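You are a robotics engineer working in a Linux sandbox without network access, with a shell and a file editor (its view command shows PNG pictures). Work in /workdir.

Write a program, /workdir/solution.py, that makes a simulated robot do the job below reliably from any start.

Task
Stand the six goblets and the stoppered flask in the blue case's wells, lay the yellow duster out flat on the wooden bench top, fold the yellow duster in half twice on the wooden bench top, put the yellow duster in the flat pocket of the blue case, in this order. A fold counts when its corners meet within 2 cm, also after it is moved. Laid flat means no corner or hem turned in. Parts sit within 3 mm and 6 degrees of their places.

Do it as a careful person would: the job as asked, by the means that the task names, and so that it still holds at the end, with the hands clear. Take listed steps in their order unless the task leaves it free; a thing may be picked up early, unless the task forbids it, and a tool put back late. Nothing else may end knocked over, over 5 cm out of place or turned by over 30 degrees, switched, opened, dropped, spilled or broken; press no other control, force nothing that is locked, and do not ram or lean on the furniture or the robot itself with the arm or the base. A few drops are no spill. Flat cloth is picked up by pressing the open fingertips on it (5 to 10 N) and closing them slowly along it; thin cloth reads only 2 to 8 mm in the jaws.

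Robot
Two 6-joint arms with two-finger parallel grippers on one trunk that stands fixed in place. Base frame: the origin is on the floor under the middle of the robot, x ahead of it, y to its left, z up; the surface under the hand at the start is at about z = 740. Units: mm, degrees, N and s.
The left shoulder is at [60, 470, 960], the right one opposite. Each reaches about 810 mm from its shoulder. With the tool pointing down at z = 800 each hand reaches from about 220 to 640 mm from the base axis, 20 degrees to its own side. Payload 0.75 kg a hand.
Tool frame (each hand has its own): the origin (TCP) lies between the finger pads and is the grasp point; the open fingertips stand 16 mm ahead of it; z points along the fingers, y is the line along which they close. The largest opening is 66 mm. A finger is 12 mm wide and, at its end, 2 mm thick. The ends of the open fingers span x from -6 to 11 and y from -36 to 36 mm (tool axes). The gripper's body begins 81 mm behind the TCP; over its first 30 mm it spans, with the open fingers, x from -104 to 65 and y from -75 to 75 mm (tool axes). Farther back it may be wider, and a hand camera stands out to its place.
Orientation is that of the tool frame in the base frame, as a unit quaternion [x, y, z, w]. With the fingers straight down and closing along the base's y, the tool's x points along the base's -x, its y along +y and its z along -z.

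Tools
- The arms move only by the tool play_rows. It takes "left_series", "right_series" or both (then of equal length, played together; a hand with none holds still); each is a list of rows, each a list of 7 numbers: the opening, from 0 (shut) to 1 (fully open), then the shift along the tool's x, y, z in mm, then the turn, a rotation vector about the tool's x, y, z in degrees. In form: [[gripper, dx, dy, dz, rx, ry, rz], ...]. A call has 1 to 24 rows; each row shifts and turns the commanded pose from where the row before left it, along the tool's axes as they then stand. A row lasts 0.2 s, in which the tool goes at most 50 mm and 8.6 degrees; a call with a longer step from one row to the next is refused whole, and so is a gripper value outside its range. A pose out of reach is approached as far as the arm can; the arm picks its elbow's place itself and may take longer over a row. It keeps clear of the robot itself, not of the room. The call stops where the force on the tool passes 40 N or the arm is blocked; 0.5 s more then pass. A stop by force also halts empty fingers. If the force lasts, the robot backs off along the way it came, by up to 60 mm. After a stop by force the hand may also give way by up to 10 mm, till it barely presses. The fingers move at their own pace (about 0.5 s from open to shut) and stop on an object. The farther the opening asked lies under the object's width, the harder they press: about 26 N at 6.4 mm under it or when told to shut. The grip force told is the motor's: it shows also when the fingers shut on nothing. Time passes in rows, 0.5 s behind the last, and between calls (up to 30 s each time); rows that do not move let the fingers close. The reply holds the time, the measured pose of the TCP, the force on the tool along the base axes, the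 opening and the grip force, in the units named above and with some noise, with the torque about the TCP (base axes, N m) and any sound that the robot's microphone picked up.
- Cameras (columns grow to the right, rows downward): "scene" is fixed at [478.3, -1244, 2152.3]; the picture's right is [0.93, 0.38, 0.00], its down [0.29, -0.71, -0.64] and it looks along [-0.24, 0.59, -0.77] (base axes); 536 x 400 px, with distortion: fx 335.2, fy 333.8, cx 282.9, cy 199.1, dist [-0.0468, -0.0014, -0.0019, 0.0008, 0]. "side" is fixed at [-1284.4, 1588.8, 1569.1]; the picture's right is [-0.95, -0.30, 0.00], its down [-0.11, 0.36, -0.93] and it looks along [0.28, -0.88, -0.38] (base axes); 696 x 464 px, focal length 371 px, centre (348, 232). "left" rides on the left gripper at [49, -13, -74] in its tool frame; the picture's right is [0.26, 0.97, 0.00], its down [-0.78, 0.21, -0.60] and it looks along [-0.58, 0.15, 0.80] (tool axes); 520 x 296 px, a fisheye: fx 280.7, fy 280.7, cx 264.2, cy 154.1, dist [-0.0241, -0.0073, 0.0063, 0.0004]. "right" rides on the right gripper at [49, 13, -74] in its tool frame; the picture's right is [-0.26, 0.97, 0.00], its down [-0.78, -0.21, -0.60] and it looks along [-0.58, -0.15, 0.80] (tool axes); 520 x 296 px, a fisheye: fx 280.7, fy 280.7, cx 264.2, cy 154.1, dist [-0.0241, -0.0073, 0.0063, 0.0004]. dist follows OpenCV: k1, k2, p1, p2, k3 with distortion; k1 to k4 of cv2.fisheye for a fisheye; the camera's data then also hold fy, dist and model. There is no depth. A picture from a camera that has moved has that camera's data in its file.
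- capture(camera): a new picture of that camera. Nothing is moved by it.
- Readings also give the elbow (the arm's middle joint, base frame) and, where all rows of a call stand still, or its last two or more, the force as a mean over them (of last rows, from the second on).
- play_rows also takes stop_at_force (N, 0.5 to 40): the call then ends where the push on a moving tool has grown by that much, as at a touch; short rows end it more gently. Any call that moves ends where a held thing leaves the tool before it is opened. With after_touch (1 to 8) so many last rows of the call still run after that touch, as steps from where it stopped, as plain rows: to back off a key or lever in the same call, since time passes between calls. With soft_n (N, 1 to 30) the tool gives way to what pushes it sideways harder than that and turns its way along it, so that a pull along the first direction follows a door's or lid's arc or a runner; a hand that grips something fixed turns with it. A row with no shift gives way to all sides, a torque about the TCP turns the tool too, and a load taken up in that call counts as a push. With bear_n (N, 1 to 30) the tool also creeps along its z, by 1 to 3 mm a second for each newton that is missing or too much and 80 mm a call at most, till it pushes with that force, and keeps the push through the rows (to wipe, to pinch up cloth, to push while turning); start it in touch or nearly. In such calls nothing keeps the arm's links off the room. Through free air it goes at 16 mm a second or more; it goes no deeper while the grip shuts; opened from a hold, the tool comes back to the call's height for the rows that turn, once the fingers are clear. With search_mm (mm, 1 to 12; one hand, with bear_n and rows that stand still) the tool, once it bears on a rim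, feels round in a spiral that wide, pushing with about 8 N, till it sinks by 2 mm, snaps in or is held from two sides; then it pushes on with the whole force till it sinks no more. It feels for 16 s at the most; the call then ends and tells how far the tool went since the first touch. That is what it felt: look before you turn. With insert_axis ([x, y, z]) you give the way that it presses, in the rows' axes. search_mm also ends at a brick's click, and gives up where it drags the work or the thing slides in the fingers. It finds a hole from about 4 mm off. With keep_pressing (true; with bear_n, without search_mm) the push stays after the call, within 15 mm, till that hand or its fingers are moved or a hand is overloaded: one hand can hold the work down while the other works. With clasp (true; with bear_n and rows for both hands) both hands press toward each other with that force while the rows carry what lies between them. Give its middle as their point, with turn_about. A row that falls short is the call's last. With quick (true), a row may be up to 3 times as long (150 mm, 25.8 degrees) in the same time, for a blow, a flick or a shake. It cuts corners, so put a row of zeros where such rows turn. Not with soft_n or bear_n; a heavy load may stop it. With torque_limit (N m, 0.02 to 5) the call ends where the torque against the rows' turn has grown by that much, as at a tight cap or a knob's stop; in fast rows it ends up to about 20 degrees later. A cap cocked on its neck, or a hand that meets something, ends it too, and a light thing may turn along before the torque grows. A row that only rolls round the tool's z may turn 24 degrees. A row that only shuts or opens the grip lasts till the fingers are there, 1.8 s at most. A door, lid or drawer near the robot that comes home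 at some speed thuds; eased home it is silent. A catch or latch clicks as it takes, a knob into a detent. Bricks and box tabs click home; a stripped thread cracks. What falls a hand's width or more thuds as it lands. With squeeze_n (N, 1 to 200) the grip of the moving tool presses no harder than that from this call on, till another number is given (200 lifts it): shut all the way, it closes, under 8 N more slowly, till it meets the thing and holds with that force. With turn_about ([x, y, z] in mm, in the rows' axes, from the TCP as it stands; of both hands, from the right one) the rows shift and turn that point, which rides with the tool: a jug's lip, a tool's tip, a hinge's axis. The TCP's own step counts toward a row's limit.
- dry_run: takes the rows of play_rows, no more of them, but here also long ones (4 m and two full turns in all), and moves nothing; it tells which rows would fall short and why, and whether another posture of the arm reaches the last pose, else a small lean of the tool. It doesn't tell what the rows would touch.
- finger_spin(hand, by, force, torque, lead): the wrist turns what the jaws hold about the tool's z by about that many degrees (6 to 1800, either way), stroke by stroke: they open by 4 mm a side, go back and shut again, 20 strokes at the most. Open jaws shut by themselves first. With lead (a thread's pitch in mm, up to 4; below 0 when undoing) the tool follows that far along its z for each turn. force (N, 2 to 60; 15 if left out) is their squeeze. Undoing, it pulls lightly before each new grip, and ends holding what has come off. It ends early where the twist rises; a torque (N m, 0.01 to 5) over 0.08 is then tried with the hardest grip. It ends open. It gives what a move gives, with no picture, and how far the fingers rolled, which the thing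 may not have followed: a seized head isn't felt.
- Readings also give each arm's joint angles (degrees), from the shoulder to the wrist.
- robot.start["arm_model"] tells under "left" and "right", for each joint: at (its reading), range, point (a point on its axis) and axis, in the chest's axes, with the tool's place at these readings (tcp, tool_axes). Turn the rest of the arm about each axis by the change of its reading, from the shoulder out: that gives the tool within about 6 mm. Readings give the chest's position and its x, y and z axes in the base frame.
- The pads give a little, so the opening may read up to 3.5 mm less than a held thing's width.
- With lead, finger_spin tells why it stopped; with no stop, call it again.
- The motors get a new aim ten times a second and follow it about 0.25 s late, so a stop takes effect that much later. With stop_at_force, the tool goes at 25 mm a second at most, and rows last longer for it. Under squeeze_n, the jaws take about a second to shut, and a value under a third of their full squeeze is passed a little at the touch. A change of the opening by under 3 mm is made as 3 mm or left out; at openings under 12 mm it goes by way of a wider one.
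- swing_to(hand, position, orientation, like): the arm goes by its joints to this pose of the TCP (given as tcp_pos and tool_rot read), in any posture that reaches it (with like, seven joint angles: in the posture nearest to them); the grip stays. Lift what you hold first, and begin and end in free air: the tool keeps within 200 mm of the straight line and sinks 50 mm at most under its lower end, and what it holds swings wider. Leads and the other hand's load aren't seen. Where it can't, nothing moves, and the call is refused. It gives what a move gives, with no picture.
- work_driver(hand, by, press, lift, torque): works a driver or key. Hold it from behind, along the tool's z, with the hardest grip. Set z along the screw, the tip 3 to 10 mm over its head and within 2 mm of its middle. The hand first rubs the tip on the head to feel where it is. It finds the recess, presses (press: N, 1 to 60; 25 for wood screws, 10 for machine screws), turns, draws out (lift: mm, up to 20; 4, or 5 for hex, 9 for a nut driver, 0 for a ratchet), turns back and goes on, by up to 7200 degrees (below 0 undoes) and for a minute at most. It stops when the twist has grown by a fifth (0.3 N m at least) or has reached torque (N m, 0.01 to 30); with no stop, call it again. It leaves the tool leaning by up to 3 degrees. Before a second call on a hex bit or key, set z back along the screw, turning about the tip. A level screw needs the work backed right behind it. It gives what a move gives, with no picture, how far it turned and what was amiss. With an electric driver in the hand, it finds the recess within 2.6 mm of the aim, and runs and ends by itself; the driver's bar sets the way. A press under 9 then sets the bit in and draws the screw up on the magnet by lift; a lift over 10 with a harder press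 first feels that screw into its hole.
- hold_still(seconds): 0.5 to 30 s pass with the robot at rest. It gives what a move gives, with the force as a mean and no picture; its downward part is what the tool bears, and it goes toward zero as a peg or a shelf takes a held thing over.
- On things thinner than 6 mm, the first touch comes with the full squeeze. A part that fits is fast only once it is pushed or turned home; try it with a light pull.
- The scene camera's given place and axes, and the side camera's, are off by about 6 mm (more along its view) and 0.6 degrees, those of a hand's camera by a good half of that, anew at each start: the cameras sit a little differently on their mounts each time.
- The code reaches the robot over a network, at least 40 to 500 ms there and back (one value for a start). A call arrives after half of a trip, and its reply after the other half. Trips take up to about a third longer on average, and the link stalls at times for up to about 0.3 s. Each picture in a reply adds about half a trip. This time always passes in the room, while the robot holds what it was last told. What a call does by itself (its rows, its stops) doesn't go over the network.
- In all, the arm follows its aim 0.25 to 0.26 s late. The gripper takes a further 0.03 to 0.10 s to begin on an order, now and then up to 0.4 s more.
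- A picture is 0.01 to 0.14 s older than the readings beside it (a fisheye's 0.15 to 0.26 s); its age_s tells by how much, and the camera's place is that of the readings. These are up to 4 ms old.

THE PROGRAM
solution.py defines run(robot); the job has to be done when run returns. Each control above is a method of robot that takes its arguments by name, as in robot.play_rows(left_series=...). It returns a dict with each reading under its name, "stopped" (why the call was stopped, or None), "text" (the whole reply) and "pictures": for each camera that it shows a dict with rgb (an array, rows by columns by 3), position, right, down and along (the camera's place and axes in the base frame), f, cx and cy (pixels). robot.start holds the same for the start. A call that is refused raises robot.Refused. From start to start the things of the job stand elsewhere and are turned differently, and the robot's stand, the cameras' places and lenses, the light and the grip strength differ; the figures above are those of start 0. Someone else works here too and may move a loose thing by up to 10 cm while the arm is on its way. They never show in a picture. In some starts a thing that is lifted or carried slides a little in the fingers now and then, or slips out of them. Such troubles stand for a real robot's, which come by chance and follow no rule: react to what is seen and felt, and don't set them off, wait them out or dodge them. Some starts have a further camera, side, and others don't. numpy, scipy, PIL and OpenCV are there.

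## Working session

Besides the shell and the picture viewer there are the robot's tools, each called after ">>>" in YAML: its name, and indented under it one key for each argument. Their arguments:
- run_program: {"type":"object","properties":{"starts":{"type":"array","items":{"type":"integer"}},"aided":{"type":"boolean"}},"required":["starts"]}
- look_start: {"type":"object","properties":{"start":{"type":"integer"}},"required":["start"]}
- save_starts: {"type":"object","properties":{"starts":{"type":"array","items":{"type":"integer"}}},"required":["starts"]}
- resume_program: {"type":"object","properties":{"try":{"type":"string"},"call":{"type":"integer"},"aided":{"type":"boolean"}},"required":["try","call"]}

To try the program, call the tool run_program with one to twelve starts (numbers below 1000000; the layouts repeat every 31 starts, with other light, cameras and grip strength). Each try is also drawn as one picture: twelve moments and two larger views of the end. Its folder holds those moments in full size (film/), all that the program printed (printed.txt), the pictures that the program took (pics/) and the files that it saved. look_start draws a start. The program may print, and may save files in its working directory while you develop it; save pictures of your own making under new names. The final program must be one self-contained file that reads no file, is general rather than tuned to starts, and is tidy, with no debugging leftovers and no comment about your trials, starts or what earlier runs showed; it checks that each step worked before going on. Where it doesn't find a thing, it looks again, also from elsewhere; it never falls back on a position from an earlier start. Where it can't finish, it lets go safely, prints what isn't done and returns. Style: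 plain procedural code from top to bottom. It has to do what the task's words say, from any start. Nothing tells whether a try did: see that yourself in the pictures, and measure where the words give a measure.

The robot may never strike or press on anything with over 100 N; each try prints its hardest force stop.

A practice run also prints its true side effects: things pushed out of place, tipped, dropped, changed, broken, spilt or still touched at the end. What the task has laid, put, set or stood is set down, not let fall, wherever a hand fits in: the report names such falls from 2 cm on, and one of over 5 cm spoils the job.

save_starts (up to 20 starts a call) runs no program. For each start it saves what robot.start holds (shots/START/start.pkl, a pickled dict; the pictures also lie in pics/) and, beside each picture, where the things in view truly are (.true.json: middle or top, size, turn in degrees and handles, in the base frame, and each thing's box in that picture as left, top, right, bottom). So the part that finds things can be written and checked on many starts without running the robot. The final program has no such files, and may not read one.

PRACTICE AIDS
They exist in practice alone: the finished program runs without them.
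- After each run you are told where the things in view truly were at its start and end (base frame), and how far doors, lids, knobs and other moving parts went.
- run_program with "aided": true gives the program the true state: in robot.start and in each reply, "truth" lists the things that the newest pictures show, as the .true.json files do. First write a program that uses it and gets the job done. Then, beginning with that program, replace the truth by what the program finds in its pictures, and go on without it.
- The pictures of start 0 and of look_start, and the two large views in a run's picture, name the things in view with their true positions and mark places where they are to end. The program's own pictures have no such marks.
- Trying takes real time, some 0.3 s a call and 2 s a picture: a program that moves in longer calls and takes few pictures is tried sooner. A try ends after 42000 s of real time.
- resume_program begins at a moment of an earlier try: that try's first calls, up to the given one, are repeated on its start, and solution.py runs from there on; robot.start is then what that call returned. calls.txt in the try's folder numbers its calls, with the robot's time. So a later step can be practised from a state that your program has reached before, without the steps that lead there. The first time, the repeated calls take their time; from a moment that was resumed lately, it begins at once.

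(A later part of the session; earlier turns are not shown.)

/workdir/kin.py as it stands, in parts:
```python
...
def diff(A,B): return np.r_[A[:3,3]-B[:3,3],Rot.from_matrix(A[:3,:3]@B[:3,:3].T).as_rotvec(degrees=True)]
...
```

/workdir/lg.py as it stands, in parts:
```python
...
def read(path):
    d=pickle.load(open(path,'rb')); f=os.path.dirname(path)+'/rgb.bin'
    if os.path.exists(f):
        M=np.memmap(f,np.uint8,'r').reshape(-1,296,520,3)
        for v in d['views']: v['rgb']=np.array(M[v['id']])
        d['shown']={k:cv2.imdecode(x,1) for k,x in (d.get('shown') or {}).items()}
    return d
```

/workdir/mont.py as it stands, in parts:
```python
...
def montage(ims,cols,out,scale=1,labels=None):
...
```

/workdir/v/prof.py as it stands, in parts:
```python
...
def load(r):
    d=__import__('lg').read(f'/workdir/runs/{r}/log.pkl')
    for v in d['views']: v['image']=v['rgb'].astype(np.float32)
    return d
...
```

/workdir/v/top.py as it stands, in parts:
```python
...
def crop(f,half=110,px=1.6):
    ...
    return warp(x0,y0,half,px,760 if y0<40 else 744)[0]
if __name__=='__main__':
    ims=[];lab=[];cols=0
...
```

```bash
cd /workdir && sed -n 178,197p runs/101_start206/calls.txt | tr '\n' ';'; echo; sed -n 243,252p runs/101_start206/calls.txt | tr '\n' ';'; echo; sed -n 16,212p src/h_set.py
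```

```text
178 349.6 s play_rows;179 349.8 s capture;180 352.5 s play_rows;181 352.8 s capture;182 355.6 s play_rows;183 355.9 s capture;184 361.8 s play_rows;185 362.8 s play_rows;186 363.0 s capture;187 365.2 s play_rows;188 366.5 s play_rows;189 370.9 s play_rows;190 371.1 s capture;191 372.6 s play_rows;192 372.8 s capture;193 375.7 s play_rows;194 377.1 s play_rows;195 378.4 s play_rows;196 379.7 s play_rows;197 381.1 s play_rows;
243 451.7 s play_rows;244 452.6 s play_rows;245 454.6 s play_rows;246 455.7 s play_rows;247 457.0 s play_rows;248 458.4 s play_rows;249 460.1 s play_rows;250 462.2 s play_rows;251 462.5 s capture;252 464.9 s play_rows;
           (-0.5, 8, 8), (-1.5, 6.5, 6), (-1, 4.5, 3), (-0.5, 2, 1), (0, 0, 0), (0, -2, 0)],
    stopper=STRAIGHT)
ANY_TURN = range(-180, 180, 12)


def rods_of(things):
    return [(carry(thing["T"], a * UP), carry(thing["T"], b * UP), radius)
            for thing in things for a, b, radius in RODS[thing["kind"]]]


def rods_about(things, but=None):
    """What stands in the way: the stopper's block and these things."""
    block = carry(WORLD["board"], [*BLOCK, BOARD])
    return [(block, block + 14 * UP, 19)] + rods_of([thing for thing in things if thing is not but])


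def is_upright(T):
    return T[2, 2] > 0.9


def on_end(T):
    return abs(T[2, 2]) > 0.9


def tidied(T):
    """The same pose of a thing; if it lies, with its y axis level."""
    return T if is_upright(T) else pose(T[:3, 3], turn(2, heading(T[:3, 2])) @ turn(1, np.degrees(np.arccos(T[2, 2]))))


def lies_in_case(thing):
    return not is_upright(thing["T"]) and any(support(point) > BOARD for point in carry(thing["T"], skin(thing["kind"])))


def hold_of(kind, grip):
    """The entry of HOLDS to which a grip belongs."""
    return HOLDS[kind if kind != "flask" or grip[2, 3] > 95 else "neck" if grip[2, 3] > 65 else "belly"]


def opening_for(thing, grip):
    """How wide the fingers open to take a thing."""
    before, after = hold_of(thing["kind"], grip)[2:]
    return max(before - 9 * (not is_upright(thing["T"])) - min(WORLD["daring"], 4), after - 3)


def room_for(points, rods):
    return min(rod_distance(points, *rod).min() for rod in rods)


def grips_on(thing):
    """Ways to hold a thing: poses of the tool in its frame."""
    heights, pad = HOLDS[thing["kind"]][:2]
    holds, angles = [(heights, pad)], [(0, tilt) for tilt in range(0, 51, 5)]
    if not is_upright(thing["T"]):
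        holds = [HOLDS["belly"][:2], HOLDS["neck"][:2]] if thing["kind"] == "flask" else [(heights, np.maximum(pad, (0, 0, 6)))]
        angles = [(yaw, tilt) for yaw in (0, 180) for tilt in range(-130, 131, 5)
                  if (thing["T"][:3, :3] @ aimed(yaw, tilt))[2, 2] < -0.6]
    return [pose(height * UP - aimed(*both) @ pad, aimed(*both))
            for heights, pad in holds for height in heights for both in angles]


def backed_off(T):
    """The pose from which the hand looks at what it is about to take at T."""
    return shifted(T, 22 * UP - 38 * T[:3, 2])


def ease(T):
    """From 0 down: how much the right arm is cramped, stretched or twisted at T."""
    if not reachable("right", T):
        return -np.inf
    q = true_joints("right", T, USUAL)
    wrist = T[:3, 3] - LINKS[5, 2] * T[:3, 2] - shoulder("right")
    limits = max(250 - length(wrist[:2]), 0) / 15 + max(44 - q[2], 0) / 2 + max(30 - q[4], 0) / 4
    return -limits - abs(q[3]) / 60 - abs(q[5]) / 60


def best_turn(T, grip, turns, width, rods, least=2):
    """For a thing at T that may be turned on the spot: the merit of the best pose of the tool, and that pose."""
    best = (-np.inf, None)
    for angle in turns:
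        at = nudged(T, np.r_[0, 0, 0, angle * (T[:3, 2] if on_end(T) else UP)]) @ grip
        poses = backed_off(at), shifted(at, 35 * UP), shifted(at, 5 * toward(bearing("right", at[:3, 3])) - 4 * UP)
        if ease(at) + 12 > best[0] and all(reachable("right", P) for P in poses):
            room = clearance("right", at, width, rods)
            if room > least and min(clearance("right", P, width, rods) for P in poses[:2]) > least + 1:
                tried = sum(length(gap(at, P)) < 25 for P in WORLD["in vain"])
                best = max(best, (min(room, 12) + ease(at) - 6 * tried, at), key=lambda entry: entry[0])
    return best


def plan_transfer(candidates, goal, things):
    """Which of these things to bring to the goal, and how: (thing, grip, tool's pose to take it, its pose at the goal)."""
    best, placings = (-np.inf, None), {}
    for thing in candidates:
        rods = rods_about(things, thing)
        fallen = rods_about([other for other in things if not is_upright(other["T"])], thing)
        placed = carry(goal, skin(thing["kind"]))
        if room_for(placed[-24:], rods) < 0 or room_for(placed, fallen) < 3:
            continue
        for grip in grips_on(thing):
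            before, after = opening_for(thing, grip), hold_of(thing["kind"], grip)[3]
            if grip.tobytes() not in placings:
                placings[grip.tobytes()] = best_turn(goal, grip, ANY_TURN, after, rods)
            merit, leave = placings[grip.tobytes()]
            merit -= 5 * (1 + grip[2, 2]) + length((thing["T"] - goal)[:2, 3]) / 200 + 20 * (thing["share"] < 0.5)
            for roll in (0, -12, 12, -24, 24) if thing["kind"] == "flask" and not on_end(thing["T"]) else (0,):
                hold, worth = pose((0, 0, 0), turn(2, roll)) @ grip, merit - abs(roll) / 8
                if worth + 12 > best[0]:
                    more, at = best_turn(thing["T"], hold, ANY_TURN if on_end(thing["T"]) else [0], before, rods, 2 - WORLD["daring"])
                    if worth + more > best[0]:
                        best = (worth + more, (thing, hold, at, leave @ inverse(hold)))
    dev_print("plan", round(best[0], 1), best[1] and [best[1][0]["kind"]] + [(T[:3, 3].round(), round(heading(T[:2, 1]) - 90), round(np.degrees(np.arccos(-T[2, 2])))) for T in (best[1][2], best[1][3] @ best[1][1])])  #DEV
    return best[1]


def free_places(kind, things):
    """Poses on free felt for a thing that needs another grip: standing, then lying level on either side."""
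    spots = carry(WORLD["board"], level_grid(-90, 100, -260, -160, BOARD, 30.0).reshape(-1, 3))
    rods = rods_about(things)
    spots = sorted(spots, key=lambda spot: -min(room_for(spot[None] + 10 * UP, rods), 90) + 0.1 * abs(spot[0] - 450))[:3]
    lying = [pose(spot + RADIUS[kind] * UP, turn(1, 90) @ turn(2, roll)) @ pose(-HEIGHT[kind] / 2 * UP)
             for spot in spots for roll in (0, 180)]
    return [pose(spot) for spot in spots] + lying


def next_job(things):
    """The next transfer, with the place that it fills, if any, and the other things; None if there is none."""
    home = {thing["place"]: thing["T"] for thing in things if thing.get("home")}
    goals = [(kind, well, well_pose(well)) for kind, well in PLACES if well not in home]
    if FLASK_WELL in home and "mouth" not in home:
        goals.append(("stopper", "mouth", pose(carry(home[FLASK_WELL], PLUGGED[:3, 3]))))
    for kind, place, goal in goals:
        loose = [dict(thing, T=tidied(thing["T"])) for thing in things if thing["kind"] == kind and not thing.get("home")]
        scene = loose + [thing for thing in things if thing["kind"] != kind or thing.get("home")]
        lying = [thing for thing in loose if not is_upright(thing["T"])]
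        urgent, asides = [thing for thing in lying if lies_in_case(thing)], free_places(kind, things)
        ways = [(lying, T, None) for T in asides if kind == "flask" and is_upright(T)]
        ways += [(urgent, goal, place)] + [(urgent, T, None) for T in asides]
        ways += [(loose, goal, place)] + [(lying, T, None) for T in asides]
        for candidates, T, filled in ways:
            plan = plan_transfer(candidates, T, scene) if candidates else None
            if plan:
                return (*plan, filled, [thing for thing in scene if thing is not plan[0]])
    return None


def travel(T, rods, load=None):
    """Bring the right hand to T: up, across and down, as low as it and its load stay clear, if possible even should
    the load slide down in the fingers."""
    anchor("right")
    start, width = tool("right"), max(ARM["right"]["width"], ARM["right"]["grip"])
    goal = true_joints("right", T, USUAL)

    def room(q, sag=0):
        P = true_tool("right", q)
        points = carry(P, np.vstack([FINGERTIP] + ([] if load is None else [load, load + sag * UP])))
        return min(clearance("right", P, width, rods), case_distance(points).min(), points[:, 2].min() - BENCH,
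                   room_for(points, rods))

    if goal is None:
        raise Trouble("a pose of the right hand is out of its reach")
    first_room, last_room = (min(room(q) - 2, 1) for q in (ARM["right"]["q"], goal))
    heights = min(start[2, 3], T[2, 3]) + np.array([0, 20, 35, 50, 65, 80, 100, 125, 150, 180, 220])
    for sag, height in product((0,) if load is None else (20, 0), heights):
        first, last = (raised("right", P, height - P[2, 3]) if height > P[2, 3] else P for P in (start, T))
        up = joint_path("right", line(start, first, 16))
        down = joint_path("right", [T] + line(T, last, 16), goal)
        if up is None or down is None:
            continue
        across = joint_path("right", line(first, last, 26), up[-1])
        if across is None or np.abs(across[-1] - down[-1]).max() > 1:
            across = joint_line("right", down[-1], up[-1])
        if (all(room(q, sag) > 7 for q in up[-1:] + across)
                and all(room(q) > least for path, least in ((up[1:], first_room), (down[2:], last_room)) for q in path)):
            dev_print("travel at", round(height), "sag", sag, "rows", len(up), len(across), len(down))  #DEV
            return follow({"right": up * (first is not start) + across + down[-2::-1] * (last is not T)}, rest=1)
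    raise Trouble("the right hand finds no clear way")


# Where to look: the frame and the spot in it, the camera's heading and its distance.
SET_VIEWS = [("case", 120, 30, 20, 350), ("case", 90, 30, 55, 340), ("board", -30, -290, 30, 370), ("board", 0, -180, -25, 370)]
MORE_VIEWS = [("board", 170, -330, 0, 330), ("board", -120, -340, -30, 330), ("board", -140, -170, 60, 330),
              ("case", -70, 20, 60, 330), ("case", -50, -10, 10, 330), ("board", 170, -130, 25, 300)]
FROM_ABOVE, FROM_THE_SIDE = range(-15, 45, 5), range(30, 50, 5)


def viewpoint(spot, yaw, distance, tilts=FROM_ABOVE):
    """A pose from which the right camera shows a spot, at the first of these tilts that the arm takes with ease."""
    poses = [viewing_pose("right", spot, yaw, tilt, distance) for tilt in tilts]
    return next((T for T in poses if ease(T) > -4), poses[-1])


def close_views(spot, nearest, tilts):
    """Pictures of a spot from near by and from three sides."""
    views = []
    ARM["right"]["grip"] = FULL
    for yaw in bearing("right", spot) + np.array([-50, 0, 50]):
        poses = (viewpoint(spot, yaw, distance, tilts) for distance in range(nearest, 300, 20))
```

```bash
cd /workdir && cat > v/csim.py <<'E'
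import os
os.environ['OPENBLAS_NUM_THREADS']='1'
import numpy as np, scipy.sparse as sp
from scipy.spatial.transform import Rotation as Rot
NX,NY,H=11,21,14.0
idx=np.arange(NX*NY).reshape(NX,NY); N=NX*NY
X0=np.stack([*np.meshgrid(np.arange(NX)*H,np.arange(NY)*H,indexing='ij'),np.zeros((NX,NY))],-1).reshape(N,3)
def D(parts):
    n=parts[0][0].size
    return sum(sp.csr_matrix((np.full(n,w,float),(np.arange(n),i.ravel())),shape=(n,N)) for i,w in parts)
Duu=D([(idx[:-2],1),(idx[1:-1],-2),(idx[2:],1)]);Dvv=D([(idx[:,:-2],1),(idx[:,1:-1],-2),(idx[:,2:],1)])
Duv=D([(idx[:-1,:-1],1),(idx[1:,1:],1),(idx[1:,:-1],-1),(idx[:-1,1:],-1)])
K=((Duu.T@Duu+Dvv.T@Dvv+2*Duv.T@Duv)/H**4).astype(np.float32).tocsr()
def edges(diag):
    E=sp.vstack([D([(idx[1:],1),(idx[:-1],-1)]),D([(idx[:,1:],1),(idx[:,:-1],-1)]),
       D([(idx[1:,1:],1),(idx[:-1,:-1],-1)] if diag>0 else [(idx[1:,:-1],1),(idx[:-1,1:],-1)])]).astype(np.float32).tocsr()
    return E,E.T.tocsr(),np.linalg.norm(E@X0,axis=1).astype(np.float32)[:,None]
def simulate(paths,c,cols=(6,7),diag=1,T=2.8,mu_top=0.7,keep=0):
    """paths: (B,M,6): u (toward -y), w (+x), h, phi, twist about vertical, in-plane tilt; equal time steps"""
    B,M,_=paths.shape; E,Et,L0=edges(diag); dt=0.0007; k=5e5
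    held=idx[list(cols)][:,19:].ravel(); ref=np.array([X0[held,0].mean(),257,0])
    R=(Rot.from_euler('z',paths[...,4].ravel()[:,None],degrees=True)*Rot.from_euler('y',paths[...,5].ravel()[:,None],degrees=True)*Rot.from_euler('x',paths[...,3].ravel()[:,None],degrees=True)).as_matrix().reshape(B,M,3,3)
    P=ref+np.stack([paths[...,1],-paths[...,0],paths[...,2]],-1)
    G=(np.einsum('bmij,kj->mkib',R,X0[held]-ref)+P.transpose(1,2,0)[:,None]).astype(np.float32)
    x=np.repeat(X0[:,:,None],B,2).astype(np.float32); v=0*x; g0=x[held].copy()
    kb=(9810*np.asarray(c,float)**3*dt).astype(np.float32); n0,n1,n2=int(.2/dt),int(T/dt),int(.3/dt)
    ang=np.zeros((2,B)); worst=np.zeros((2,B)); frames=[]
    mu=np.full((N,1),0.25,np.float32); top=X0[:,1]>175
    for s in range(n0+n1+n2):
        if s==n0+n1//3: mu[top]=mu_top
        xe=(x+np.float32(0.0004)*v).reshape(N,-1)
        e=(E@xe).reshape(-1,3,B); l=np.sqrt(np.einsum('eib,eib->eb',e,e))
        e*=(np.float32(k*dt)*(1-L0/l))[:,None]
        v-=(Et@e.reshape(-1,3*B)).reshape(N,3,B); v-=(K@xe).reshape(N,3,B)*kb
        v[:,2]-=9810*dt; v*=np.float32(1-5*dt)
        push=np.maximum(-(x[:,2]/dt+v[:,2]),0); v[:,2]+=push
        v[:,:2]*=np.maximum(1-mu*push/(np.sqrt(v[:,0]**2+v[:,1]**2)+1e-6),0)[:,None]
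        if s<n0: g=g0+(G[0]-g0)*(s+1)/n0
        else:
            f=min((s-n0)/n1,1-1e-6)*(M-1); i=int(f); g=G[i]+(G[i+1]-G[i])*np.float32(f-i)
        v[held]=(g-x[held])/dt; x+=v*np.float32(dt)
        if s%25==0:
            for j,(corner,foot,other) in enumerate(((idx[0,20],idx[0,11],idx[7,14]),(idx[10,20],idx[10,12],idx[6,14]))):
                o=x[held].mean(0); a=x[foot]-o; a/=np.linalg.norm(a,axis=0)
                p,q=[(y-a*(y*a).sum(0)) for y in (o-x[other],x[corner]-o)]
                now=np.degrees(np.arctan2((np.cross(p,q,axis=0)*a).sum(0),(p*q).sum(0)))*(1-2*j)
                ang[j]+=(now-ang[j]+180)%360-180
            worst=np.maximum(worst,ang)
        if keep and s%keep==0: frames.append(x.copy())
    near=(x[idx[0,20]]-x[idx[0,0]]).T; far=(x[idx[10,20]]-x[idx[10,0]]).T; moved=(x[idx[10,0]].T-X0[idx[10,0]])
    return dict(near=near,far=far,moved=moved,worst=worst.T,ang=ang.T,frames=frames)
def even(st,M=40):
    st=np.asarray(st,float); d=np.diff(st,axis=0); s=np.r_[0,np.cumsum(np.maximum(np.linalg.norm(d[:,:3],axis=1)/30,np.linalg.norm(d[:,3:],axis=1)/8))]
    return np.stack([np.interp(np.linspace(0,s[-1],M),s,col) for col in st.T],-1)
def present(k=0.88,side=0):
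    a=np.linspace(0,np.pi,29)
    return even(np.stack([117*(1-np.cos(a)),side*np.sin(a)**2,2+4*a/np.pi+k*117*np.abs(np.sin(a))**1.4,40+100*a/np.pi,0*a,0*a],-1))
if __name__=='__main__':
    import time
    cs=[12,15,18,21,24,28,32,38]
    for diag in (1,-1):
        t=time.time(); P=[present(),present(.6),present(.4),present(.7,-40)]
        r=simulate(np.array([p for p in P for c in cs]),cs*len(P),diag=diag)
        print(diag,round(time.time()-t,1))
        for n in ('near','far'): print(n,np.linalg.norm(r[n],axis=1).round().reshape(len(P),-1).astype(int).tolist())
        print('worst',r['worst'][:,0].round().reshape(len(P),-1).astype(int).tolist()); print('end',r['ang'][:,0].round().reshape(len(P),-1).astype(int).tolist())
E
python3 v/csim.py; grep -n "" runs/101_start200/calls.txt | sed -n 508,526p | cut -d: -f2 | tr '\n' ';'; grep -n "def wake_up" -A32 src/*.py | cut -d- -f3-; grep -n "^def lead" -A22 src/e_cloth.py | cut -d- -f2-
```

```text
1 0.8
near [[107, 118, 131, 0, 2, 2, 3, 3], [117, 139, 140, 27, 27, 3, 2, 2], [139, 141, 163, 56, 27, 27, 3, 17], [105, 97, 75, 56, 0, 1, 0, 11]]
far [[5, 7, 7, 13, 12, 12, 13, 12], [28, 28, 30, 29, 29, 12, 13, 13], [27, 28, 57, 55, 29, 30, 13, 23], [6, 7, 9, 8, 13, 16, 16, 18]]
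worst [[231, 224, 199, 135, 88, 61, 51, 44], [234, 213, 199, 151, 89, 58, 54, 50], [207, 207, 201, 85, 53, 48, 49, 50], [266, 271, 67, 64, 63, 58, 55, 51]]
end [[189, 182, 179, -20, -20, -20, -20, -20], [199, 182, 182, -20, -20, -20, -20, -19], [182, 182, 181, -17, -20, -19, -20, -11], [192, 195, -85, -37, -20, -20, -20, -15]]
-1 0.8
near [[3, 2, 1, 2, 2, 1, 2, 3], [27, 59, 71, 27, 27, 2, 2, 3], [34, 56, 28, 55, 27, 27, 2, 15], [1, 58, 3, 1, 1, 1, 2, 8]]
far [[5, 6, 8, 8, 9, 10, 11, 12], [38, 27, 28, 28, 28, 10, 11, 13], [50, 28, 28, 56, 28, 29, 12, 25], [7, 6, 5, 8, 10, 14, 16, 18]]
worst [[163, 140, 122, 88, 70, 51, 45, 41], [195, 157, 138, 107, 65, 49, 47, 46], [156, 139, 139, 48, 42, 42, 44, 46], [83, 61, 60, 60, 59, 56, 53, 50]]
end [[-20, -20, -20, -20, -20, -20, -20, -19], [-20, -29, -37, -19, -19, -20, -19, -18], [-19, -26, -20, -17, -19, -19, -19, -11], [-20, -42, -20, -20, -20, -20, -20, -15]]
508 1017.0 s play_rows;509 1020.5 s play_rows;510 1023.4 s play_rows;511 1028.9 s play_rows;512 1030.6 s play_rows;513 1032.7 s play_rows;514 1034.4 s play_rows;515 1035.7 s play_rows;516 1038.7 s play_rows;517 1038.8 s capture;518 1044.5 s play_rows;519 1048.5 s play_rows;520 1048.7 s capture;521 1054.3 s play_rows;522 1060.0 s play_rows;523 1061.5 s play_rows;524 1066.8 s play_rows;525 1068.2 s play_rows;526 1069.1 s swing_to;src/a_core.py:272:def wake_up(robot):
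    WORLD.clear()
    WORLD.update({"robot": robot, "misses": [], "seated": [], "in vain": [], "daring": 0})
    take_readings(robot.start)
    for hand, arm in ARM.items():
        s = SIDE[hand]
        arm.update(errors=np.zeros(22), prior_mean=np.zeros(22), prior=np.diag(ERROR_SPREAD ** -2.0),
                   doubt=np.diag(ERROR_SPREAD ** 2), sightings=[], grip=FULL, anchored=False,
                   command=read_pose(robot.start, hand),
                   lag=np.array([[0.15, -0.02, -0.15, 0.15, 0.15, 0.15],
                                 [-0.15, -0.22, -1.0, -0.15, -0.15, -0.15]]))
        arm["mount"] = inverse(arm["command"]) @ told_camera(robot.start["pictures"][hand])


def lag_scale(hand, q):
    """The shoulder's friction grows with its load."""
    return np.array([1, max(gravity_load(hand, q)[1], 2.0), 1, 1, 1, 1])


def rows_between(A, B, grip):
    step = inverse(A) @ B
    rotation = spin_of(step[:3, :3])
    n = int(max(1, np.ceil(length(step[:3, 3]) / 49), np.ceil(length(rotation) / 8.5)))
    part = spin(rotation / n)
    shifts = [np.linalg.matrix_power(part.T, k) @ step[:3, 3] / n for k in range(n)]
    return [[grip / FULL, *map(float, s), *map(float, rotation / n)] for s in shifts]


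def still_rows(hand, n):
    return [[ARM[hand]["grip"] / FULL, 0, 0, 0, 0, 0, 0] for _ in range(n)]


def line(A, B, speed=30.0, n=None):
85:def lead(tracks, speed=20.0, **options):
    """Lead the hands through their lists of poses in one smooth move, and check that they keep their hold."""
    paths, poses = {hand: [] for hand in tracks}, {hand: tool(hand) for hand in tracks}
    holders = [hand for hand in ARM if holds_cloth(hand)]
    for goals in zip(*tracks.values()):
        goals = dict(zip(tracks, goals))
        if any(T is None or true_joints(hand, T, USUAL) is None for hand, T in goals.items()):
            raise Trouble("the duster is out of reach")
        n = max(len(line(poses[hand], T, speed)) for hand, T in goals.items())
        for hand, T in goals.items():
            q = paths[hand][-1] if paths[hand] else ARM[hand]["q"]
            paths[hand] += (joint_path(hand, line(poses[hand], T, n=n), q)
                            or list(np.linspace(q, true_joints(hand, T, q), n + 1)[1:]))
        poses = goals
    why = follow(paths, **options)
    if holders and (why or not all(map(holds_cloth, holders))):
        raise Trouble(why or "the duster slipped out")


def pocket_places(points):
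    """Places as they lie from the pocket's middle, along the case's axes."""
    return (points - carry(WORLD["case"], POCKET_MIDDLE)[:2]) @ WORLD["case"][:2, :2]
```

```bash
cd /workdir && cat > v/copt.py <<'E'
import sys,time,pickle; sys.path.insert(0,'/workdir/v')
from csim import *
from scipy.interpolate import PchipInterpolator as Pc
col=int(sys.argv[1]); rot=float(sys.argv[2]); seed=int(sys.argv[3]); gens=int(sys.argv[4])
a=np.linspace(0,np.pi,7)
base=np.stack([117*(1-np.cos(a)),0*a,2+4*a/np.pi+.88*117*np.abs(np.sin(a))**1.4,40+100*a/np.pi,0*a,0*a],-1)
sd=np.tile([16,22,16,22,rot,rot],(7,1)).astype(float); sd[0]=0; sd[-1]=[2,2,0,0,0,0]
def path(p):
    p=p.copy(); p[:,2]=np.maximum(p[:,2],2); p[:,3]=np.clip(p[:,3],35,145); p[:,4:]=np.clip(p[:,4:],-40,40)
    return even(Pc(np.arange(7),p)(np.linspace(0,6,43)))
cs=[12,15,18,22,30]; rng=np.random.default_rng(seed); mean=base.copy()
def score(ps,noise=1):
    P=np.array([path(p+noise*rng.normal(0,1,p.shape)*[2,2,2,0,0,0]*np.r_[0,1,1,1,1,1,0][:,None]) for p in ps for c in cs]); out=[]
    for diag in (1,-1):
        r=simulate(P,np.array(cs*len(ps))*(1+noise*rng.uniform(-.08,.08,len(P))),cols=(col,col+1),diag=diag,T=3.2)
        out.append(np.stack([np.linalg.norm(r['near'][:,:2],axis=1),np.linalg.norm(r['far'][:,:2],axis=1)],-1).reshape(len(ps),-1,2))
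    e=np.nan_to_num(np.concatenate(out,1),nan=200); return (np.log(1+(e/8)**2)@[1,1.5]).mean(1),e
for g in range(gens):
    ps=mean+sd*rng.normal(0,1,(32,)+mean.shape); s,e=score(ps); el=ps[np.argsort(s)[:7]]
    sd=0.75*sd+0.25*np.sqrt(((el-mean)**2).mean(0)); mean=el.mean(0)
s,e=score([mean,base],0); np.set_printoptions(suppress=True,linewidth=150)
print('col',col,'rot',rot,'score',s.round(2)); print(mean.round().astype(int).T); print(e[0].T.round().astype(int))
E
(time (for a in "6 0 0" "5 0 0" ; do python3 v/copt.py $a 14 > "v/copt_${a// /_}.txt" & done; wait)) 2>&1 | grep real; cat v/copt_*.txt
```

```text
real	2m16.714s
col 5 rot 0.0 score [2.   1.68]
[[  0  16 115  98 147 199 234]
 [  0  18  -3   9  20  22   0]
 [  2  41  89 115  80  38   6]
 [ 40  43  74  97 122 109 140]
 [  0   0   0   0   0   0   0]
 [  0   0   0   0   0   0   0]]
[[104   6   3   2   2   6   4   2   1   1]
 [  2   2   2   3   2  41  20  33   4   3]]
col 6 rot 0.0 score [2.3  2.07]
[[  0   8  77  95 166 205 233]
 [  0   8   7  -9 -21 -13   6]
 [  2  40  92 116  63  29   6]
 [ 40  14  27  71 112 114 140]
 [  0   0   0   0   0   0   0]
 [  0   0   0   0   0   0   0]]
[[ 65 119 120   4   4   3   3   3   3   2]
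 [  0   1   2   2   2  57   4   4   0   1]]
```

```bash
cd /workdir && cat > v/cfam.py <<'E'
import sys,pickle; sys.path.insert(0,'/workdir/v')
from csim import *
from itertools import product
def fam(k,side,when,pw):
    a=np.linspace(0,np.pi,41); t=a/np.pi; b=np.pi*t**(np.log(.5)/np.log(when))
    return even(np.stack([117*(1-np.cos(a)),side*np.sin(b)**2,2+4*t+k*117*np.abs(np.sin(a))**np.where(t<.5,1.4,pw),40+100*t,0*a,0*a],-1))
if __name__=='__main__':
    cs=[11,13,15,17,19,22,26,32]; diag=int(sys.argv[1]); out={}
    for col in (6,5,4,7):
      for k in (.75,.9,1.05,1.25):
        keys=list(product((k,),(-70,-45,-20,0,20),(.4,.55,.7),(1.4,2.2)))
        r=simulate(np.array([fam(*key) for key in keys for c in cs]),cs*len(keys),cols=(col,col+1),diag=diag,T=3.2)
        for i,key in enumerate(keys): out[(col,)+key]={n:r[n][8*i:8*i+8] for n in ('near','far','moved','worst','ang')}
        pickle.dump(out,open(f'v/cfam{diag}.pkl','wb'))
E
(python3 v/cfam.py 1 & python3 v/cfam.py -1 &) >/dev/null 2>&1; grep -n "def dev_mark" -A42 src/z_dev.py | cut -d- -f2-; cat src/t_lib.py src/t_fold.py src/t_cloth.py; grep -n "def calibrate" -A40 src/b_see.py | cut -d- -f2-; sed -n 500,508p runs/101_start200/calls.txt | tr '\n' ';'
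```

```text
87:def dev_mark(name):
    take_readings(WORLD["robot"].play_rows(left_series=still_rows("left", 1)))
    dev_print("MARK", name, "call", DEV["n"])
    pickle.dump((DEV["n"], ARM, {k: v for k, v in WORLD.items() if k not in ("robot", "views")}), open("mark_%s.pkl" % name, "wb"))


def dev_resume(robot):
    if not RESUME:
        return False
    import base64
    marks = [pickle.loads(base64.b64decode(m)) for m in RESUME]
    def off(m):
        if "left_tcp_pos" not in robot.start: return 0
        return sum(length(chain(h, m[1][h]["q"])[0][:3, 3] - robot.start[h + "_tcp_pos"]) for h in ARM)
    DEV["n"], arm, world = min(marks, key=off)
    for h in ARM: ARM[h].update(arm[h])
    WORLD.update(world); WORLD["robot"] = robot; WORLD.setdefault("board", WORLD["case"]); WORLD.setdefault("misses", []); WORLD.setdefault("seated", []); WORLD.setdefault("in vain", []); WORLD.setdefault("daring", 0)
    if "left_tcp_pos" in robot.start:
        take_readings(robot.start)
        for h in ARM:
            if np.abs(ARM[h]["q"] - arm[h]["q"]).max() > 0.5: ARM[h].update(anchored=False, command=chain(h, ARM[h]["q"])[0], grip=0.0 if ARM[h]["width"] < 10 else FULL); anchor(h)
    if "lens" not in ARM["left"]: v = snap("left"); ARM["left"]["lens"] = {k: v[k] for k in ("f", "fy", "cx", "cy", "dist")}; DEV["views"].clear()
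    return True


def dev_scene():
    WORLD["robot"].capture(camera="scene")


def dev_save():
    for v in DEV["views"]:
        for k in [k for k, x in v.items() if isinstance(x, np.ndarray) and x.size > 20000]:
            del v[k]
    pickle.dump(dict(views=[dict(v) for v in DEV["views"]], calls=DEV["calls"], arm=ARM, world={k: v for k, v in WORLD.items() if k != "robot"},
                     extra=DEV.get("extra"), shown=DEV.get("shown")), open("log.pkl", "wb"))
    open("log.txt", "w").write("\n".join(DEV["lines"]) + "\n")


JOB = run


def run(robot):
    t = time.time(); DEV["live"] = True


def dev_begin(robot):
    if not dev_resume(robot):
        wake_up(robot)
        park("left"); calibrate("right"); park("right"); calibrate("left")
        anchor("left"); dev_mark("cal")

def main(robot):
    dev_begin(robot)
    strip = resurvey(box_round((360, board_side() + 180), 300), 0.5)
    dev_folded("FOLD1", strip)
    carry_to_pocket(second_fold(strip, 30))
    in_pocket(0)

def main(robot):
    dev_begin(robot)
    DEV["budget"] = 3
    park("right")
    see_to_duster()
    dev_print("CLOTH DONE")
305:def calibrate(hand):
    """Find the case and look at it from several sides, to learn how this arm's readings are off."""
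    for y in (0, 150, -150, 300, -300):
        spot = [450, y, RIM] if "case" not in WORLD else carry(WORLD["case"], [0, y / 3, RIM])
        T = viewing_pose(hand, spot, bearing(hand, spot) * 0.6, 10, 340)
        if not reachable(hand, T):
            continue
        go(hand, T, grip=FULL, rest=1)
        view = snap(hand)
        view["board"] = True
        seen = match_case(view)
        if seen is None:
            continue
        known = "case" in WORLD
        WORLD.setdefault("case", seen)
        if fix_view(view, WORLD["case"] @ inverse(seen) @ view["T"])["fixed"]:
            break
        if not known:
            del WORLD["case"]
    else:
        raise Trouble("the blue case was not found")
    middle, views = carry(WORLD["case"], [20, -20, RIM]), [view]
    for swing, tilt, distance in ((-30, 10, 300), (-55, -5, 260), (-10, 30, 260), (25, 25, 330),
                                  (60, 5, 280), (15, -8, 230), (-5, 5, 360)):
        for more in (0, 8, 16, 24, 32):
            T = viewing_pose(hand, middle, bearing(hand, middle) - SIDE[hand] * swing, tilt + more, distance)
            if T[2, 3] > 915 and reachable(hand, T):
                go(hand, T, rest=1)
                views.append(snap(hand))
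                views[-1]["board"] = True
                fix_view(views[-1])
                break
    if len(ARM[hand]["sightings"]) < 4:
        raise Trouble("the %s camera does not make out the case" % hand)
    ARM[hand].update(fingers=finger_mask(views), lens={key: view[key] for key in ("f", "fy", "cx", "cy", "dist")})
    recentre()
500 999.6 s capture;501 1001.9 s play_rows;502 1003.4 s play_rows;503 1008.3 s play_rows;504 1009.6 s play_rows;505 1010.5 s swing_to;506 1012.9 s play_rows;507 1013.1 s capture;508 1017.0 s play_rows;
```

```bash
cd /workdir && cat > v/cres.py <<'E'
import pickle,numpy as np
A,B=[pickle.load(open(f'v/cfam{d}.pkl','rb')) for d in (1,-1)]
rows=[]
for k in A:
    if k not in B: continue
    e=[np.linalg.norm(R[k][n][:,:2],axis=1) for R in (A,B) for n in ('near','far')]
    rows.append((sum((x>13).sum() for x in e),k,e))
rows.sort(key=lambda r:r[0]); print(len(rows))
f=lambda r:print(r[0],r[1],' '.join(''.join('.' if v<7 else 'o' if v<13 else 'x' if v<45 else 'X' for v in x) for x in r[2]))
for r in rows[:22]: f(r)
print()
for col in (7,6,5,4):
    for r in [r for r in rows if r[1][0]==col][:3]+[r for r in rows if r[1]==(col,.9,0,.55,1.4)]: f(r)
E
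sed -n 1,140p src/d_cloth_see.py; while pgrep -f cfam.py >/dev/null; do sleep 3; done
```

```text
# ---------------------------------------------------------------- seeing the duster

MAP_ORIGIN = np.array([130.0, -260.0])
MAP_SHAPE = (690, 1060)
HEM = np.arange(-140, 141, 10.0)         # places along the two hems that meet in the hanging duster's lowest corner
LEVELS = np.arange(10, 91, 10.0)         # heights over that corner


def yellowness(view):
    """Over 1 where a pixel shows the duster, about 0 on the bench."""
    r, g, b = np.moveaxis(cv2.GaussianBlur(view["image"], (0, 0), 0.7) + 6, -1, 0)
    hue = np.log(g / b) - 0.9 * np.log(r / g)
    wood = (np.abs(hue - 0.08) < 0.17) & (r > 1.1 * g) & (g > 1.1 * b) & (g > 60) & (r < 255)
    base, redness = (np.median(hue[wood]), np.median((r / g)[wood])) if wood.sum() > 500 else (0.06, 1.22)
    unclipped = np.where(r > 255, np.maximum(r, np.minimum(g, 240) * redness), r)
    score = (np.log(g / b) - 0.9 * np.log(unclipped / g) - base) / 0.2
    score = np.maximum(score, np.where(b < 0.96 * g, (g - 238) / 15, 0))
    return np.where((r > 0.95 * g) & (g > 35), np.minimum(score, 2), 0).astype(np.float32)


def yellowness_on_bench(view):
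    """As yellowness, but also where glare makes the duster pale."""
    r, g, b = np.moveaxis(cv2.GaussianBlur(view["image"], (0, 0), 0.7), -1, 0)
    pale = np.clip(1 + (1.035 - r / (g + 1)) / 0.05, 0, 2) * (g > 200) * (r > 0.95 * g) * (b < 0.9 * g)
    return np.maximum(yellowness(view), pale).astype(np.float32)


def map_points(cells):
    return np.asarray(cells, float) + MAP_ORIGIN


def bench_map(view, z=BENCH + 1, slant=1.5):
    """The picture's yellowness on a 1 mm map of the level z; nan where it does not show."""
    x, y = MAP_ORIGIN
    grid = level_grid(x, x + MAP_SHAPE[0], y, y + MAP_SHAPE[1], z, 1.0)
    pixels = project(view, grid)
    score = np.where(ARM[view["hand"]]["fingers"], np.nan, yellowness_on_bench(view))
    flat = sample(score, pixels, np.nan)
    eye = view["T"][:3, 3]
    flat[np.hypot(grid[..., 0] - eye[0], grid[..., 1] - eye[1]) > slant * (eye[2] - z)] = np.nan
    return flat


def largest_patch(mask):
    """The largest joined part of a mask, with its holes filled."""
    contours, _ = cv2.findContours(mask.astype(np.uint8), cv2.RETR_EXTERNAL, cv2.CHAIN_APPROX_NONE)
    patch = np.zeros(mask.shape, np.uint8)
    if contours:
        cv2.drawContours(patch, [max(contours, key=cv2.contourArea)], -1, 1, -1)
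    return patch > 0


def outline_of(patch):
    """Points 1 mm apart round a patch of the map, anticlockwise."""
    contour = max(cv2.findContours(patch.astype(np.uint8), cv2.RETR_EXTERNAL, cv2.CHAIN_APPROX_NONE)[0], key=len)
    points = gaussian_filter1d(map_points(contour[:, 0, ::-1]), 1.0, axis=0, mode="wrap")
    if np.sum(points[:, 0] * np.roll(points[:, 1], -1) - points[:, 1] * np.roll(points[:, 0], -1)) < 0:
        points = points[::-1]
    points = np.vstack([points, points[:1]])
    run = np.r_[0, np.cumsum(np.linalg.norm(np.diff(points, axis=0), axis=1))]
    return np.stack([np.interp(np.arange(0, run[-1], 1.0), run, column) for column in points.T], 1)


def cross2(a, b):
    return a[..., 0] * b[..., 1] - a[..., 1] * b[..., 0]


def fit_line(points):
    """A point on the line through points, and its direction."""
    return points.mean(0), np.linalg.svd(points - points.mean(0), full_matrices=False)[2][0]


def shape_from(flat):
    """The duster as a map shows it, or None."""
    patch = largest_patch(cv2.morphologyEx((np.nan_to_num(flat) > 1).astype(np.uint8), cv2.MORPH_OPEN, disk(1)))
    if patch.sum() < 1500:
        return None
    outline = outline_of(patch)
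    cells = np.rint(outline - MAP_ORIGIN).astype(int)
    doubtful = grown(np.isnan(flat) & ~patch, 3)[cells[:, 0], cells[:, 1]]
    return dict(patch=patch, outline=outline, doubtful=doubtful, area=float(patch.sum()),
                middle=map_points(np.argwhere(patch).mean(0)))


def depth_in(shape, spot):
    """How far inside the duster's outline a spot lies."""
    return cv2.pointPolygonTest(shape["outline"].astype(np.float32), (float(spot[0]), float(spot[1])), True)


def frame_of(shape):
    """The four-sided figure that fits the duster's outline: its corners, anticlockwise from the near right."""
    points = shape["outline"][~shape["doubtful"] & (shape["outline"][:, 0] > BENCH_EDGE + 6)]
    corners = cv2.boxPoints(cv2.minAreaRect(shape["outline"].astype(np.float32))).astype(float)
    corners = corners[np.argsort([(heading(c - corners.mean(0)) + 180) % 360 for c in corners])]
    for reach in (22, 10, 5):
        lines = []
        for a, b in zip(corners, np.roll(corners, -1, 0)):
            along = (points - a) @ (b - a) / length(b - a) ** 2
            near = points[(along > 0.1) & (along < 0.9) & (np.abs(cross2(unit(b - a), points - a)) < reach)]
            lines.append(fit_line(near) if len(near) > 0.3 * length(b - a) else (a, unit(b - a)))
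        corners = np.array([p + u * cross2(q - p, v) / cross2(u, v) for (p, u), (q, v) in zip(lines[-1:] + lines, lines)])
    return corners


def box_round(spot, size):
    """Points along the sides of a square."""
    steps = np.linspace(-size / 2, size / 2, 7)
    return np.array([(x, y) for x in steps for y in steps if size / 2 in (abs(x), abs(y))]) + np.asarray(spot)[:2]


def overhead(points, twist):
    """The pose from which the left camera shows most of these places of the bench, as much from above as it can."""
    arm, points = ARM["left"], np.c_[points, np.full(len(points), BENCH)]
    free = cv2.distanceTransform(np.pad(~arm["fingers"], 1).astype(np.uint8), cv2.DIST_L2, 3)[1:-1, 1:-1]
    middle, plans = (points.min(0) + points.max(0)) / 2, []
    for distance, slant, lean, swing in product(range(280, 581, 60), (24, 34, 44), (0, 10, 20, 30), range(-twist, twist + 1, 45)):
        R = aimed(bearing("left", middle), lean) @ turn(2, swing) @ turn(1, slant)
        sight = R @ turn(2, -15) @ turn(1, -slant) @ UP
        T = pose(middle - distance * sight - R @ arm["mount"][:3, 3], R)
        shown = np.minimum(sample(free, project(arm["lens"], points, T @ arm["mount"])), 8).mean() / 8
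        plans.append((distance / 60 + lean / 6 + abs(swing) / 90 - 100 * shown, T))
    for _, T in sorted(plans, key=lambda plan: plan[0]):
        if (reachable("left", T) and length((T[:3, 3] - shoulder("left"))[:2]) > 215
                and clearance("left", T, FULL) > 30 and hands_apart("left", T) > 60):
            return T
    raise Trouble("the left camera cannot be brought over the duster")


def glance(points, twist=135):
    """A map from one picture of these places."""
    go("left", overhead(points, twist), grip=FULL, rest=2)
    return bench_map(snap("left"))


def survey(points):
    """Map the duster, which is expected within these places; from one picture if that can show all of its outline."""
    maps = []
    for count in range(4):
```

```bash
cd /workdir && python3 v/cres.py; sed -n 140,160p src/d_cloth_see.py
```

```text
480
5 (6, 0.9, 20, 0.4, 2.2) XXXX.... ........ ...x.... o.......
5 (5, 0.75, -20, 0.55, 2.2) XXX..... ........ ........ XX......
5 (5, 0.9, 0, 0.4, 2.2) XXx..... ........ ........ xx......
5 (5, 0.9, 0, 0.55, 2.2) XXx..... ........ ........ xx......
5 (5, 0.9, 0, 0.7, 2.2) XXx..... ........ ........ xx......
5 (4, 0.75, 20, 0.55, 2.2) XX...... ........ ........ XXX.....
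5 (4, 0.9, 0, 0.4, 2.2) xx...... ........ ........ XXx.....
5 (4, 0.9, 0, 0.55, 2.2) xx...... ........ ........ XXx.....
5 (4, 0.9, 0, 0.7, 2.2) xx...... ........ ........ XXx.....
5 (7, 0.9, -20, 0.7, 2.2) XXXXX... ........ ........ o.......
5 (7, 1.05, 0, 0.4, 2.2) XXXXX... ........ ........ o.......
5 (7, 1.05, 0, 0.55, 2.2) XXXXX... ........ ........ o.......
5 (7, 1.05, 0, 0.7, 2.2) XXXXX... ........ ........ o.......
6 (6, 0.75, -45, 0.4, 2.2) XXXX.... o....... ........ Xxoooo..
6 (7, 0.75, -20, 0.55, 1.4) XXXXX... ........ ........ xo......
6 (7, 0.75, -20, 0.7, 1.4) XXXXXo.. ........ ........ x.......
6 (7, 0.9, -45, 0.4, 2.2) XXXXX... ........ ........ xo......
6 (7, 0.9, -20, 0.4, 1.4) XXXXX... ........ ........ xo......
6 (7, 0.9, -20, 0.55, 1.4) XXXXX... ........ ........ xo......
6 (7, 0.9, -20, 0.55, 2.2) XXXXX... ........ ........ xo......
6 (7, 0.9, 0, 0.4, 1.4) XXXXXX.. ........ ........ o.......
6 (7, 0.9, 0, 0.55, 1.4) XXXXXX.. ........ ........ o.......

5 (7, 0.9, -20, 0.7, 2.2) XXXXX... ........ ........ o.......
5 (7, 1.05, 0, 0.4, 2.2) XXXXX... ........ ........ o.......
5 (7, 1.05, 0, 0.55, 2.2) XXXXX... ........ ........ o.......
6 (7, 0.9, 0, 0.55, 1.4) XXXXXX.. ........ ........ o.......
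5 (6, 0.9, 20, 0.4, 2.2) XXXX.... ........ ...x.... o.......
6 (6, 0.75, -45, 0.4, 2.2) XXXX.... o....... ........ Xxoooo..
7 (6, 0.75, -20, 0.7, 2.2) XXXX.x.. ........ ........ Xx......
9 (6, 0.9, 0, 0.55, 1.4) XXXXX... ........ ..xx.... xx......
5 (5, 0.75, -20, 0.55, 2.2) XXX..... ........ ........ XX......
5 (5, 0.9, 0, 0.4, 2.2) XXx..... ........ ........ xx......
5 (5, 0.9, 0, 0.55, 2.2) XXx..... ........ ........ xx......
7 (5, 0.9, 0, 0.55, 1.4) XXx..... o....... xx...... xx......
5 (4, 0.75, 20, 0.55, 2.2) XX...... ........ ........ XXX.....
5 (4, 0.9, 0, 0.4, 2.2) xx...... ........ ........ XXx.....
5 (4, 0.9, 0, 0.55, 2.2) xx...... ........ ........ XXx.....
7 (4, 0.9, 0, 0.55, 1.4) xx...... xx...... o....... XXx.....
    for count in range(4):
        maps.append(glance(points))
        maps.sort(key=lambda flat: -np.sum(flat > 1))
        flat, shape = maps[0], shape_from(maps[0])
        for other in maps[1:] if shape is not None and shape["doubtful"].sum() > 5 else ():
            flat = np.where(np.isnan(flat), other, flat)
            shape = shape_from(flat)
        if shape is None or shape["doubtful"].sum() < 6:
            break
        hidden = shape["outline"][shape["doubtful"]]
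        if count == 0:
            points = shape["outline"] + (25 + 25 * shape["doubtful"][:, None]) * unit(shape["outline"] - shape["middle"])
            points = points[::20]
        else:
            points = box_round(hidden[np.argsort(np.linalg.norm(hidden - hidden[0], axis=1))[len(hidden) // 3]], 220)
    dev_shape(shape, flat)  #DEV
    return shape


def hanging_outline(view, top):
    """The outline of the duster hanging from `top`: the camera's place, a ray for each point, and which of them are hidden."""
```

```bash
cd /workdir && cat lg.py | head -30; ls -d runs/*/rgb.bin | cut -d/ -f2 | cut -d_ -f1 | uniq -c | tr '\n' ' '; grep -c FOLD2 runs/0[89]*/log.txt | grep -v ":0" | sed 's/runs.//; s/.log.txt//' | tr '\n' ' '; grep -h -A1 "\] frame\|FOLD2" runs/099_start12[56]/log.txt | cut -c1-260 | head -12; grep -n "def dev_folded" -A14 src/z_dev.py | cut -d- -f2-
```

```text
import pickle, os, numpy as np, cv2
def read(path):
    d=pickle.load(open(path,'rb')); f=os.path.dirname(path)+'/rgb.bin'
    if os.path.exists(f):
        M=np.memmap(f,np.uint8,'r').reshape(-1,296,520,3)
        for v in d['views']: v['rgb']=np.array(M[v['id']])
        d['shown']={k:cv2.imdecode(x,1) for k,x in (d.get('shown') or {}).items()}
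    return d
      1 093      12 094      12 095       1 096       1 097       1 098      12 099      12 100 080_start0:1 080_start10:1 080_start13:1 080_start14:2 080_start19:1 080_start22:1 080_start24:1 080_start4:1 080_start7:2 082_start1:1 082_start12:1 082_start2:1 082_start21:1 082_start5:1 082_start8:1 082_start9:1 092_start31:1 094_start66:2 094_start72:1 094_start75:1 094_start80:1 094_start82:1 094_start84:1 099_start125:1 099_start126:1 099_start129:1 099_start130:1 099_start132:1 099_start135:1 099_start136:1 099_start139:1 099_start145:1 [405 808s] frame [[278.0, 137.0], [554.0, 65.0], [615.0, 335.0], [354.0, 392.0]] goal [394. 223.] skew 3.2
[405 808s]  open 0.97 top 754.0 corners [[345.0, 391.0, 741.0], [609.0, 334.0, 741.0], [549.0, 67.0, 741.0], [285.0, 138.0, 742.0]] sides [270, 273, 274, 260, 383, 378] {}
--
[492 981s] FOLD2 area 20823 sides [144, 143, 142, 146] dents [8, 4, 4, 2] open 0.27 corners [[413, 413, 749], [416, 412, 744], [414, 410, 741], [408, 410, 741]] APART [4, 6, 6, 9, 9, 10]
[493 982s] MARK fold2 call 493
--
[498 864s] frame [[272.0, 141.0], [550.0, 114.0], [584.0, 390.0], [304.0, 414.0]] goal [334. 270.] skew 4.7
[498 864s]  open 0.98 top 747.0 corners [[537.0, 115.0, 741.0], [269.0, 146.0, 741.0], [297.0, 413.0, 741.0], [567.0, 388.0, 743.0]] sides [270, 269, 272, 274, 382, 385] {}
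--
[507 882s] frame [[217.0, 117.0], [489.0, 150.0], [468.0, 422.0], [190.0, 396.0]] goal [334. 270.] skew 5.3
[507 882s]  open 0.94 top 751.0 corners [[483.0, 150.0, 741.0], [219.0, 125.0, 738.0], [208.0, 395.0, 710.0], [461.0, 418.0, 743.0]] sides [265, 272, 256, 270, 369, 380] {}
--
169:def dev_folded(tag, shape, frame=None):
    if shape is None: return dev_print(tag, "no shape")
    frame = frame_of(shape) if frame is None else frame
    c = dev_cloth(); t = dev_truth("yellow duster")[0] if c is not None else None
    text = ""
    if c is not None:
        d = {(i, j): length(c[i] - c[j]) for i in range(4) for j in range(i)}
        text = "open %.2f corners %s" % (t["lies_open"], c.round().astype(int).tolist())
        text += " APART %s" % sorted(round(v) for v in d.values() if v < 100)
    dev_print(tag, "area", round(shape["area"]), "sides", sides_of(frame).round().astype(int).tolist(), "dents", dents_of(shape, frame).round().astype(int).tolist(), text)


def dev_hems(hand, inward, reaches):
    c = dev_cloth() if dev_truth("yellow duster") else None
    text = ""
```

```bash
cd /workdir && cat > v/par.py <<'E'
import glob,re,sys,os,numpy as np,cv2,pickle
sys.path[:0]=['/workdir','/workdir/v']
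import lg; from top import proj; from mont import montage
ims=[];lab=[];S={0:[],1:[]};keep=[]
for f in sorted(glob.glob('runs/0[789]*/log.txt')):
    L=open(f).read().splitlines(); par=None; first=True; d=None
    for i,l in enumerate(L):
        if '] FLAT' in l: first=True
        m=re.search(r'\] frame (\[\[.*\]\]) goal.*skew (\S+)',l)
        m2=m and re.search(r'corners (\[\[.*?\]\]) sides (\[.*?\])',L[i+1])
        if m2:
            F=np.array(eval(m.group(1))); C=np.array(eval(m2.group(1))); sd=eval(m2.group(2))
            par=int(np.argmin(np.linalg.norm(C[:,:2]-F[3],axis=1)))%2
            if first and F[:,0].min()>230: S[par].append('%d/%d'%(np.linalg.norm(F[1]-F[3])-np.linalg.norm(F[0]-F[2]),(sd[4]-sd[5])*(1-2*par)))
            first=False
        if '] FOLD2' in l:
            n=int(l[1:].split()[0]); C=np.array(eval(re.search(r'corners (\[\[.*?\]\])',l).group(1)))
            run=os.path.dirname(f)
            caps=[int(x.split()[0]) for x in open(run+'/calls.txt') if 'capture' in x]
            fs=sorted([g for g in glob.glob(run+'/pics/*.png') if not os.path.basename(g).startswith('000')],key=lambda f:int(os.path.basename(f).split('_')[0]))
            if len(fs)!=len(caps): print('skip',run,len(fs),len(caps)); continue
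            from top import crop
            g=fs[max(k for k,c in enumerate(caps) if c<=n)]; keep.append(g)
            ims.append(crop(g,100,0.95)); lab.append('%s p%s %s'%(run[5:].replace('_start',':'),par,l.split('APART')[1].split(',')[-1].strip(' ]')))
montage(ims,8,'v/o.png',1,lab); print(S); pickle.dump(keep,open('v/fold2pics.pkl','wb'))
E
python3 v/par.py
```

```text
skip runs/072_start3 0 114
skip runs/075_start1 0 117
skip runs/075_start20 0 148
skip runs/079_start14 0 187
skip runs/080_start0 0 103
skip runs/080_start10 0 99
skip runs/080_start13 0 101
skip runs/080_start14 0 229
skip runs/080_start14 0 229
skip runs/080_start19 0 100
skip runs/080_start22 0 109
skip runs/080_start24 0 293
skip runs/080_start4 0 102
skip runs/080_start7 0 167
skip runs/080_start7 0 167
skip runs/082_start1 0 106
skip runs/082_start12 0 123
skip runs/082_start2 0 164
skip runs/082_start21 0 200
skip runs/082_start5 0 116
skip runs/082_start8 0 119
skip runs/082_start9 0 115
{0: ['-9/-5', '-4/6', '0/8', '-10/0', '-7/0', '-10/2', '2/3', '-11/-5', '-9/-5', '-11/-2', '-8/-2', '0/-1', '-2/7', '0/7', '0/5', '1/5', '-10/1', '-5/2', '0/5', '-7/5', '-11/-3', '-8/2', '3/5', '7/10', '-5/7', '-6/3'], 1: ['-15/-11', '-14/-11', '-23/-17', '-17/-13', '-14/-11', '-11/-9', '-11/-9', '-6/-3', '-23/-22', '-13/-12', '-9/-10', '-13/-11', '-20/-13', '-21/-12', '-18/-12', '-12/-7', '-9/-4', '-18/-8', '-13/-4', '-7/-12', '-13/-13', '-8/-10', '-14/-11', '-11/-11', '-10/-8', '-17/-16', '-14/-11', '-13/-9', '-17/-15', '-21/-15', '-1/-9', '-9/-13', '-19/-14', '-12/-12', '-16/-10', '-9/-10', '-1/-4', '-16/-11', '-14/-12', '-12/-11', '0/-4', '-3/-6', '-21/-29', '-6/-7', '-16/-17', '-14/-18', '-10/-12', '-21/-18', '-12/-15']}
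```

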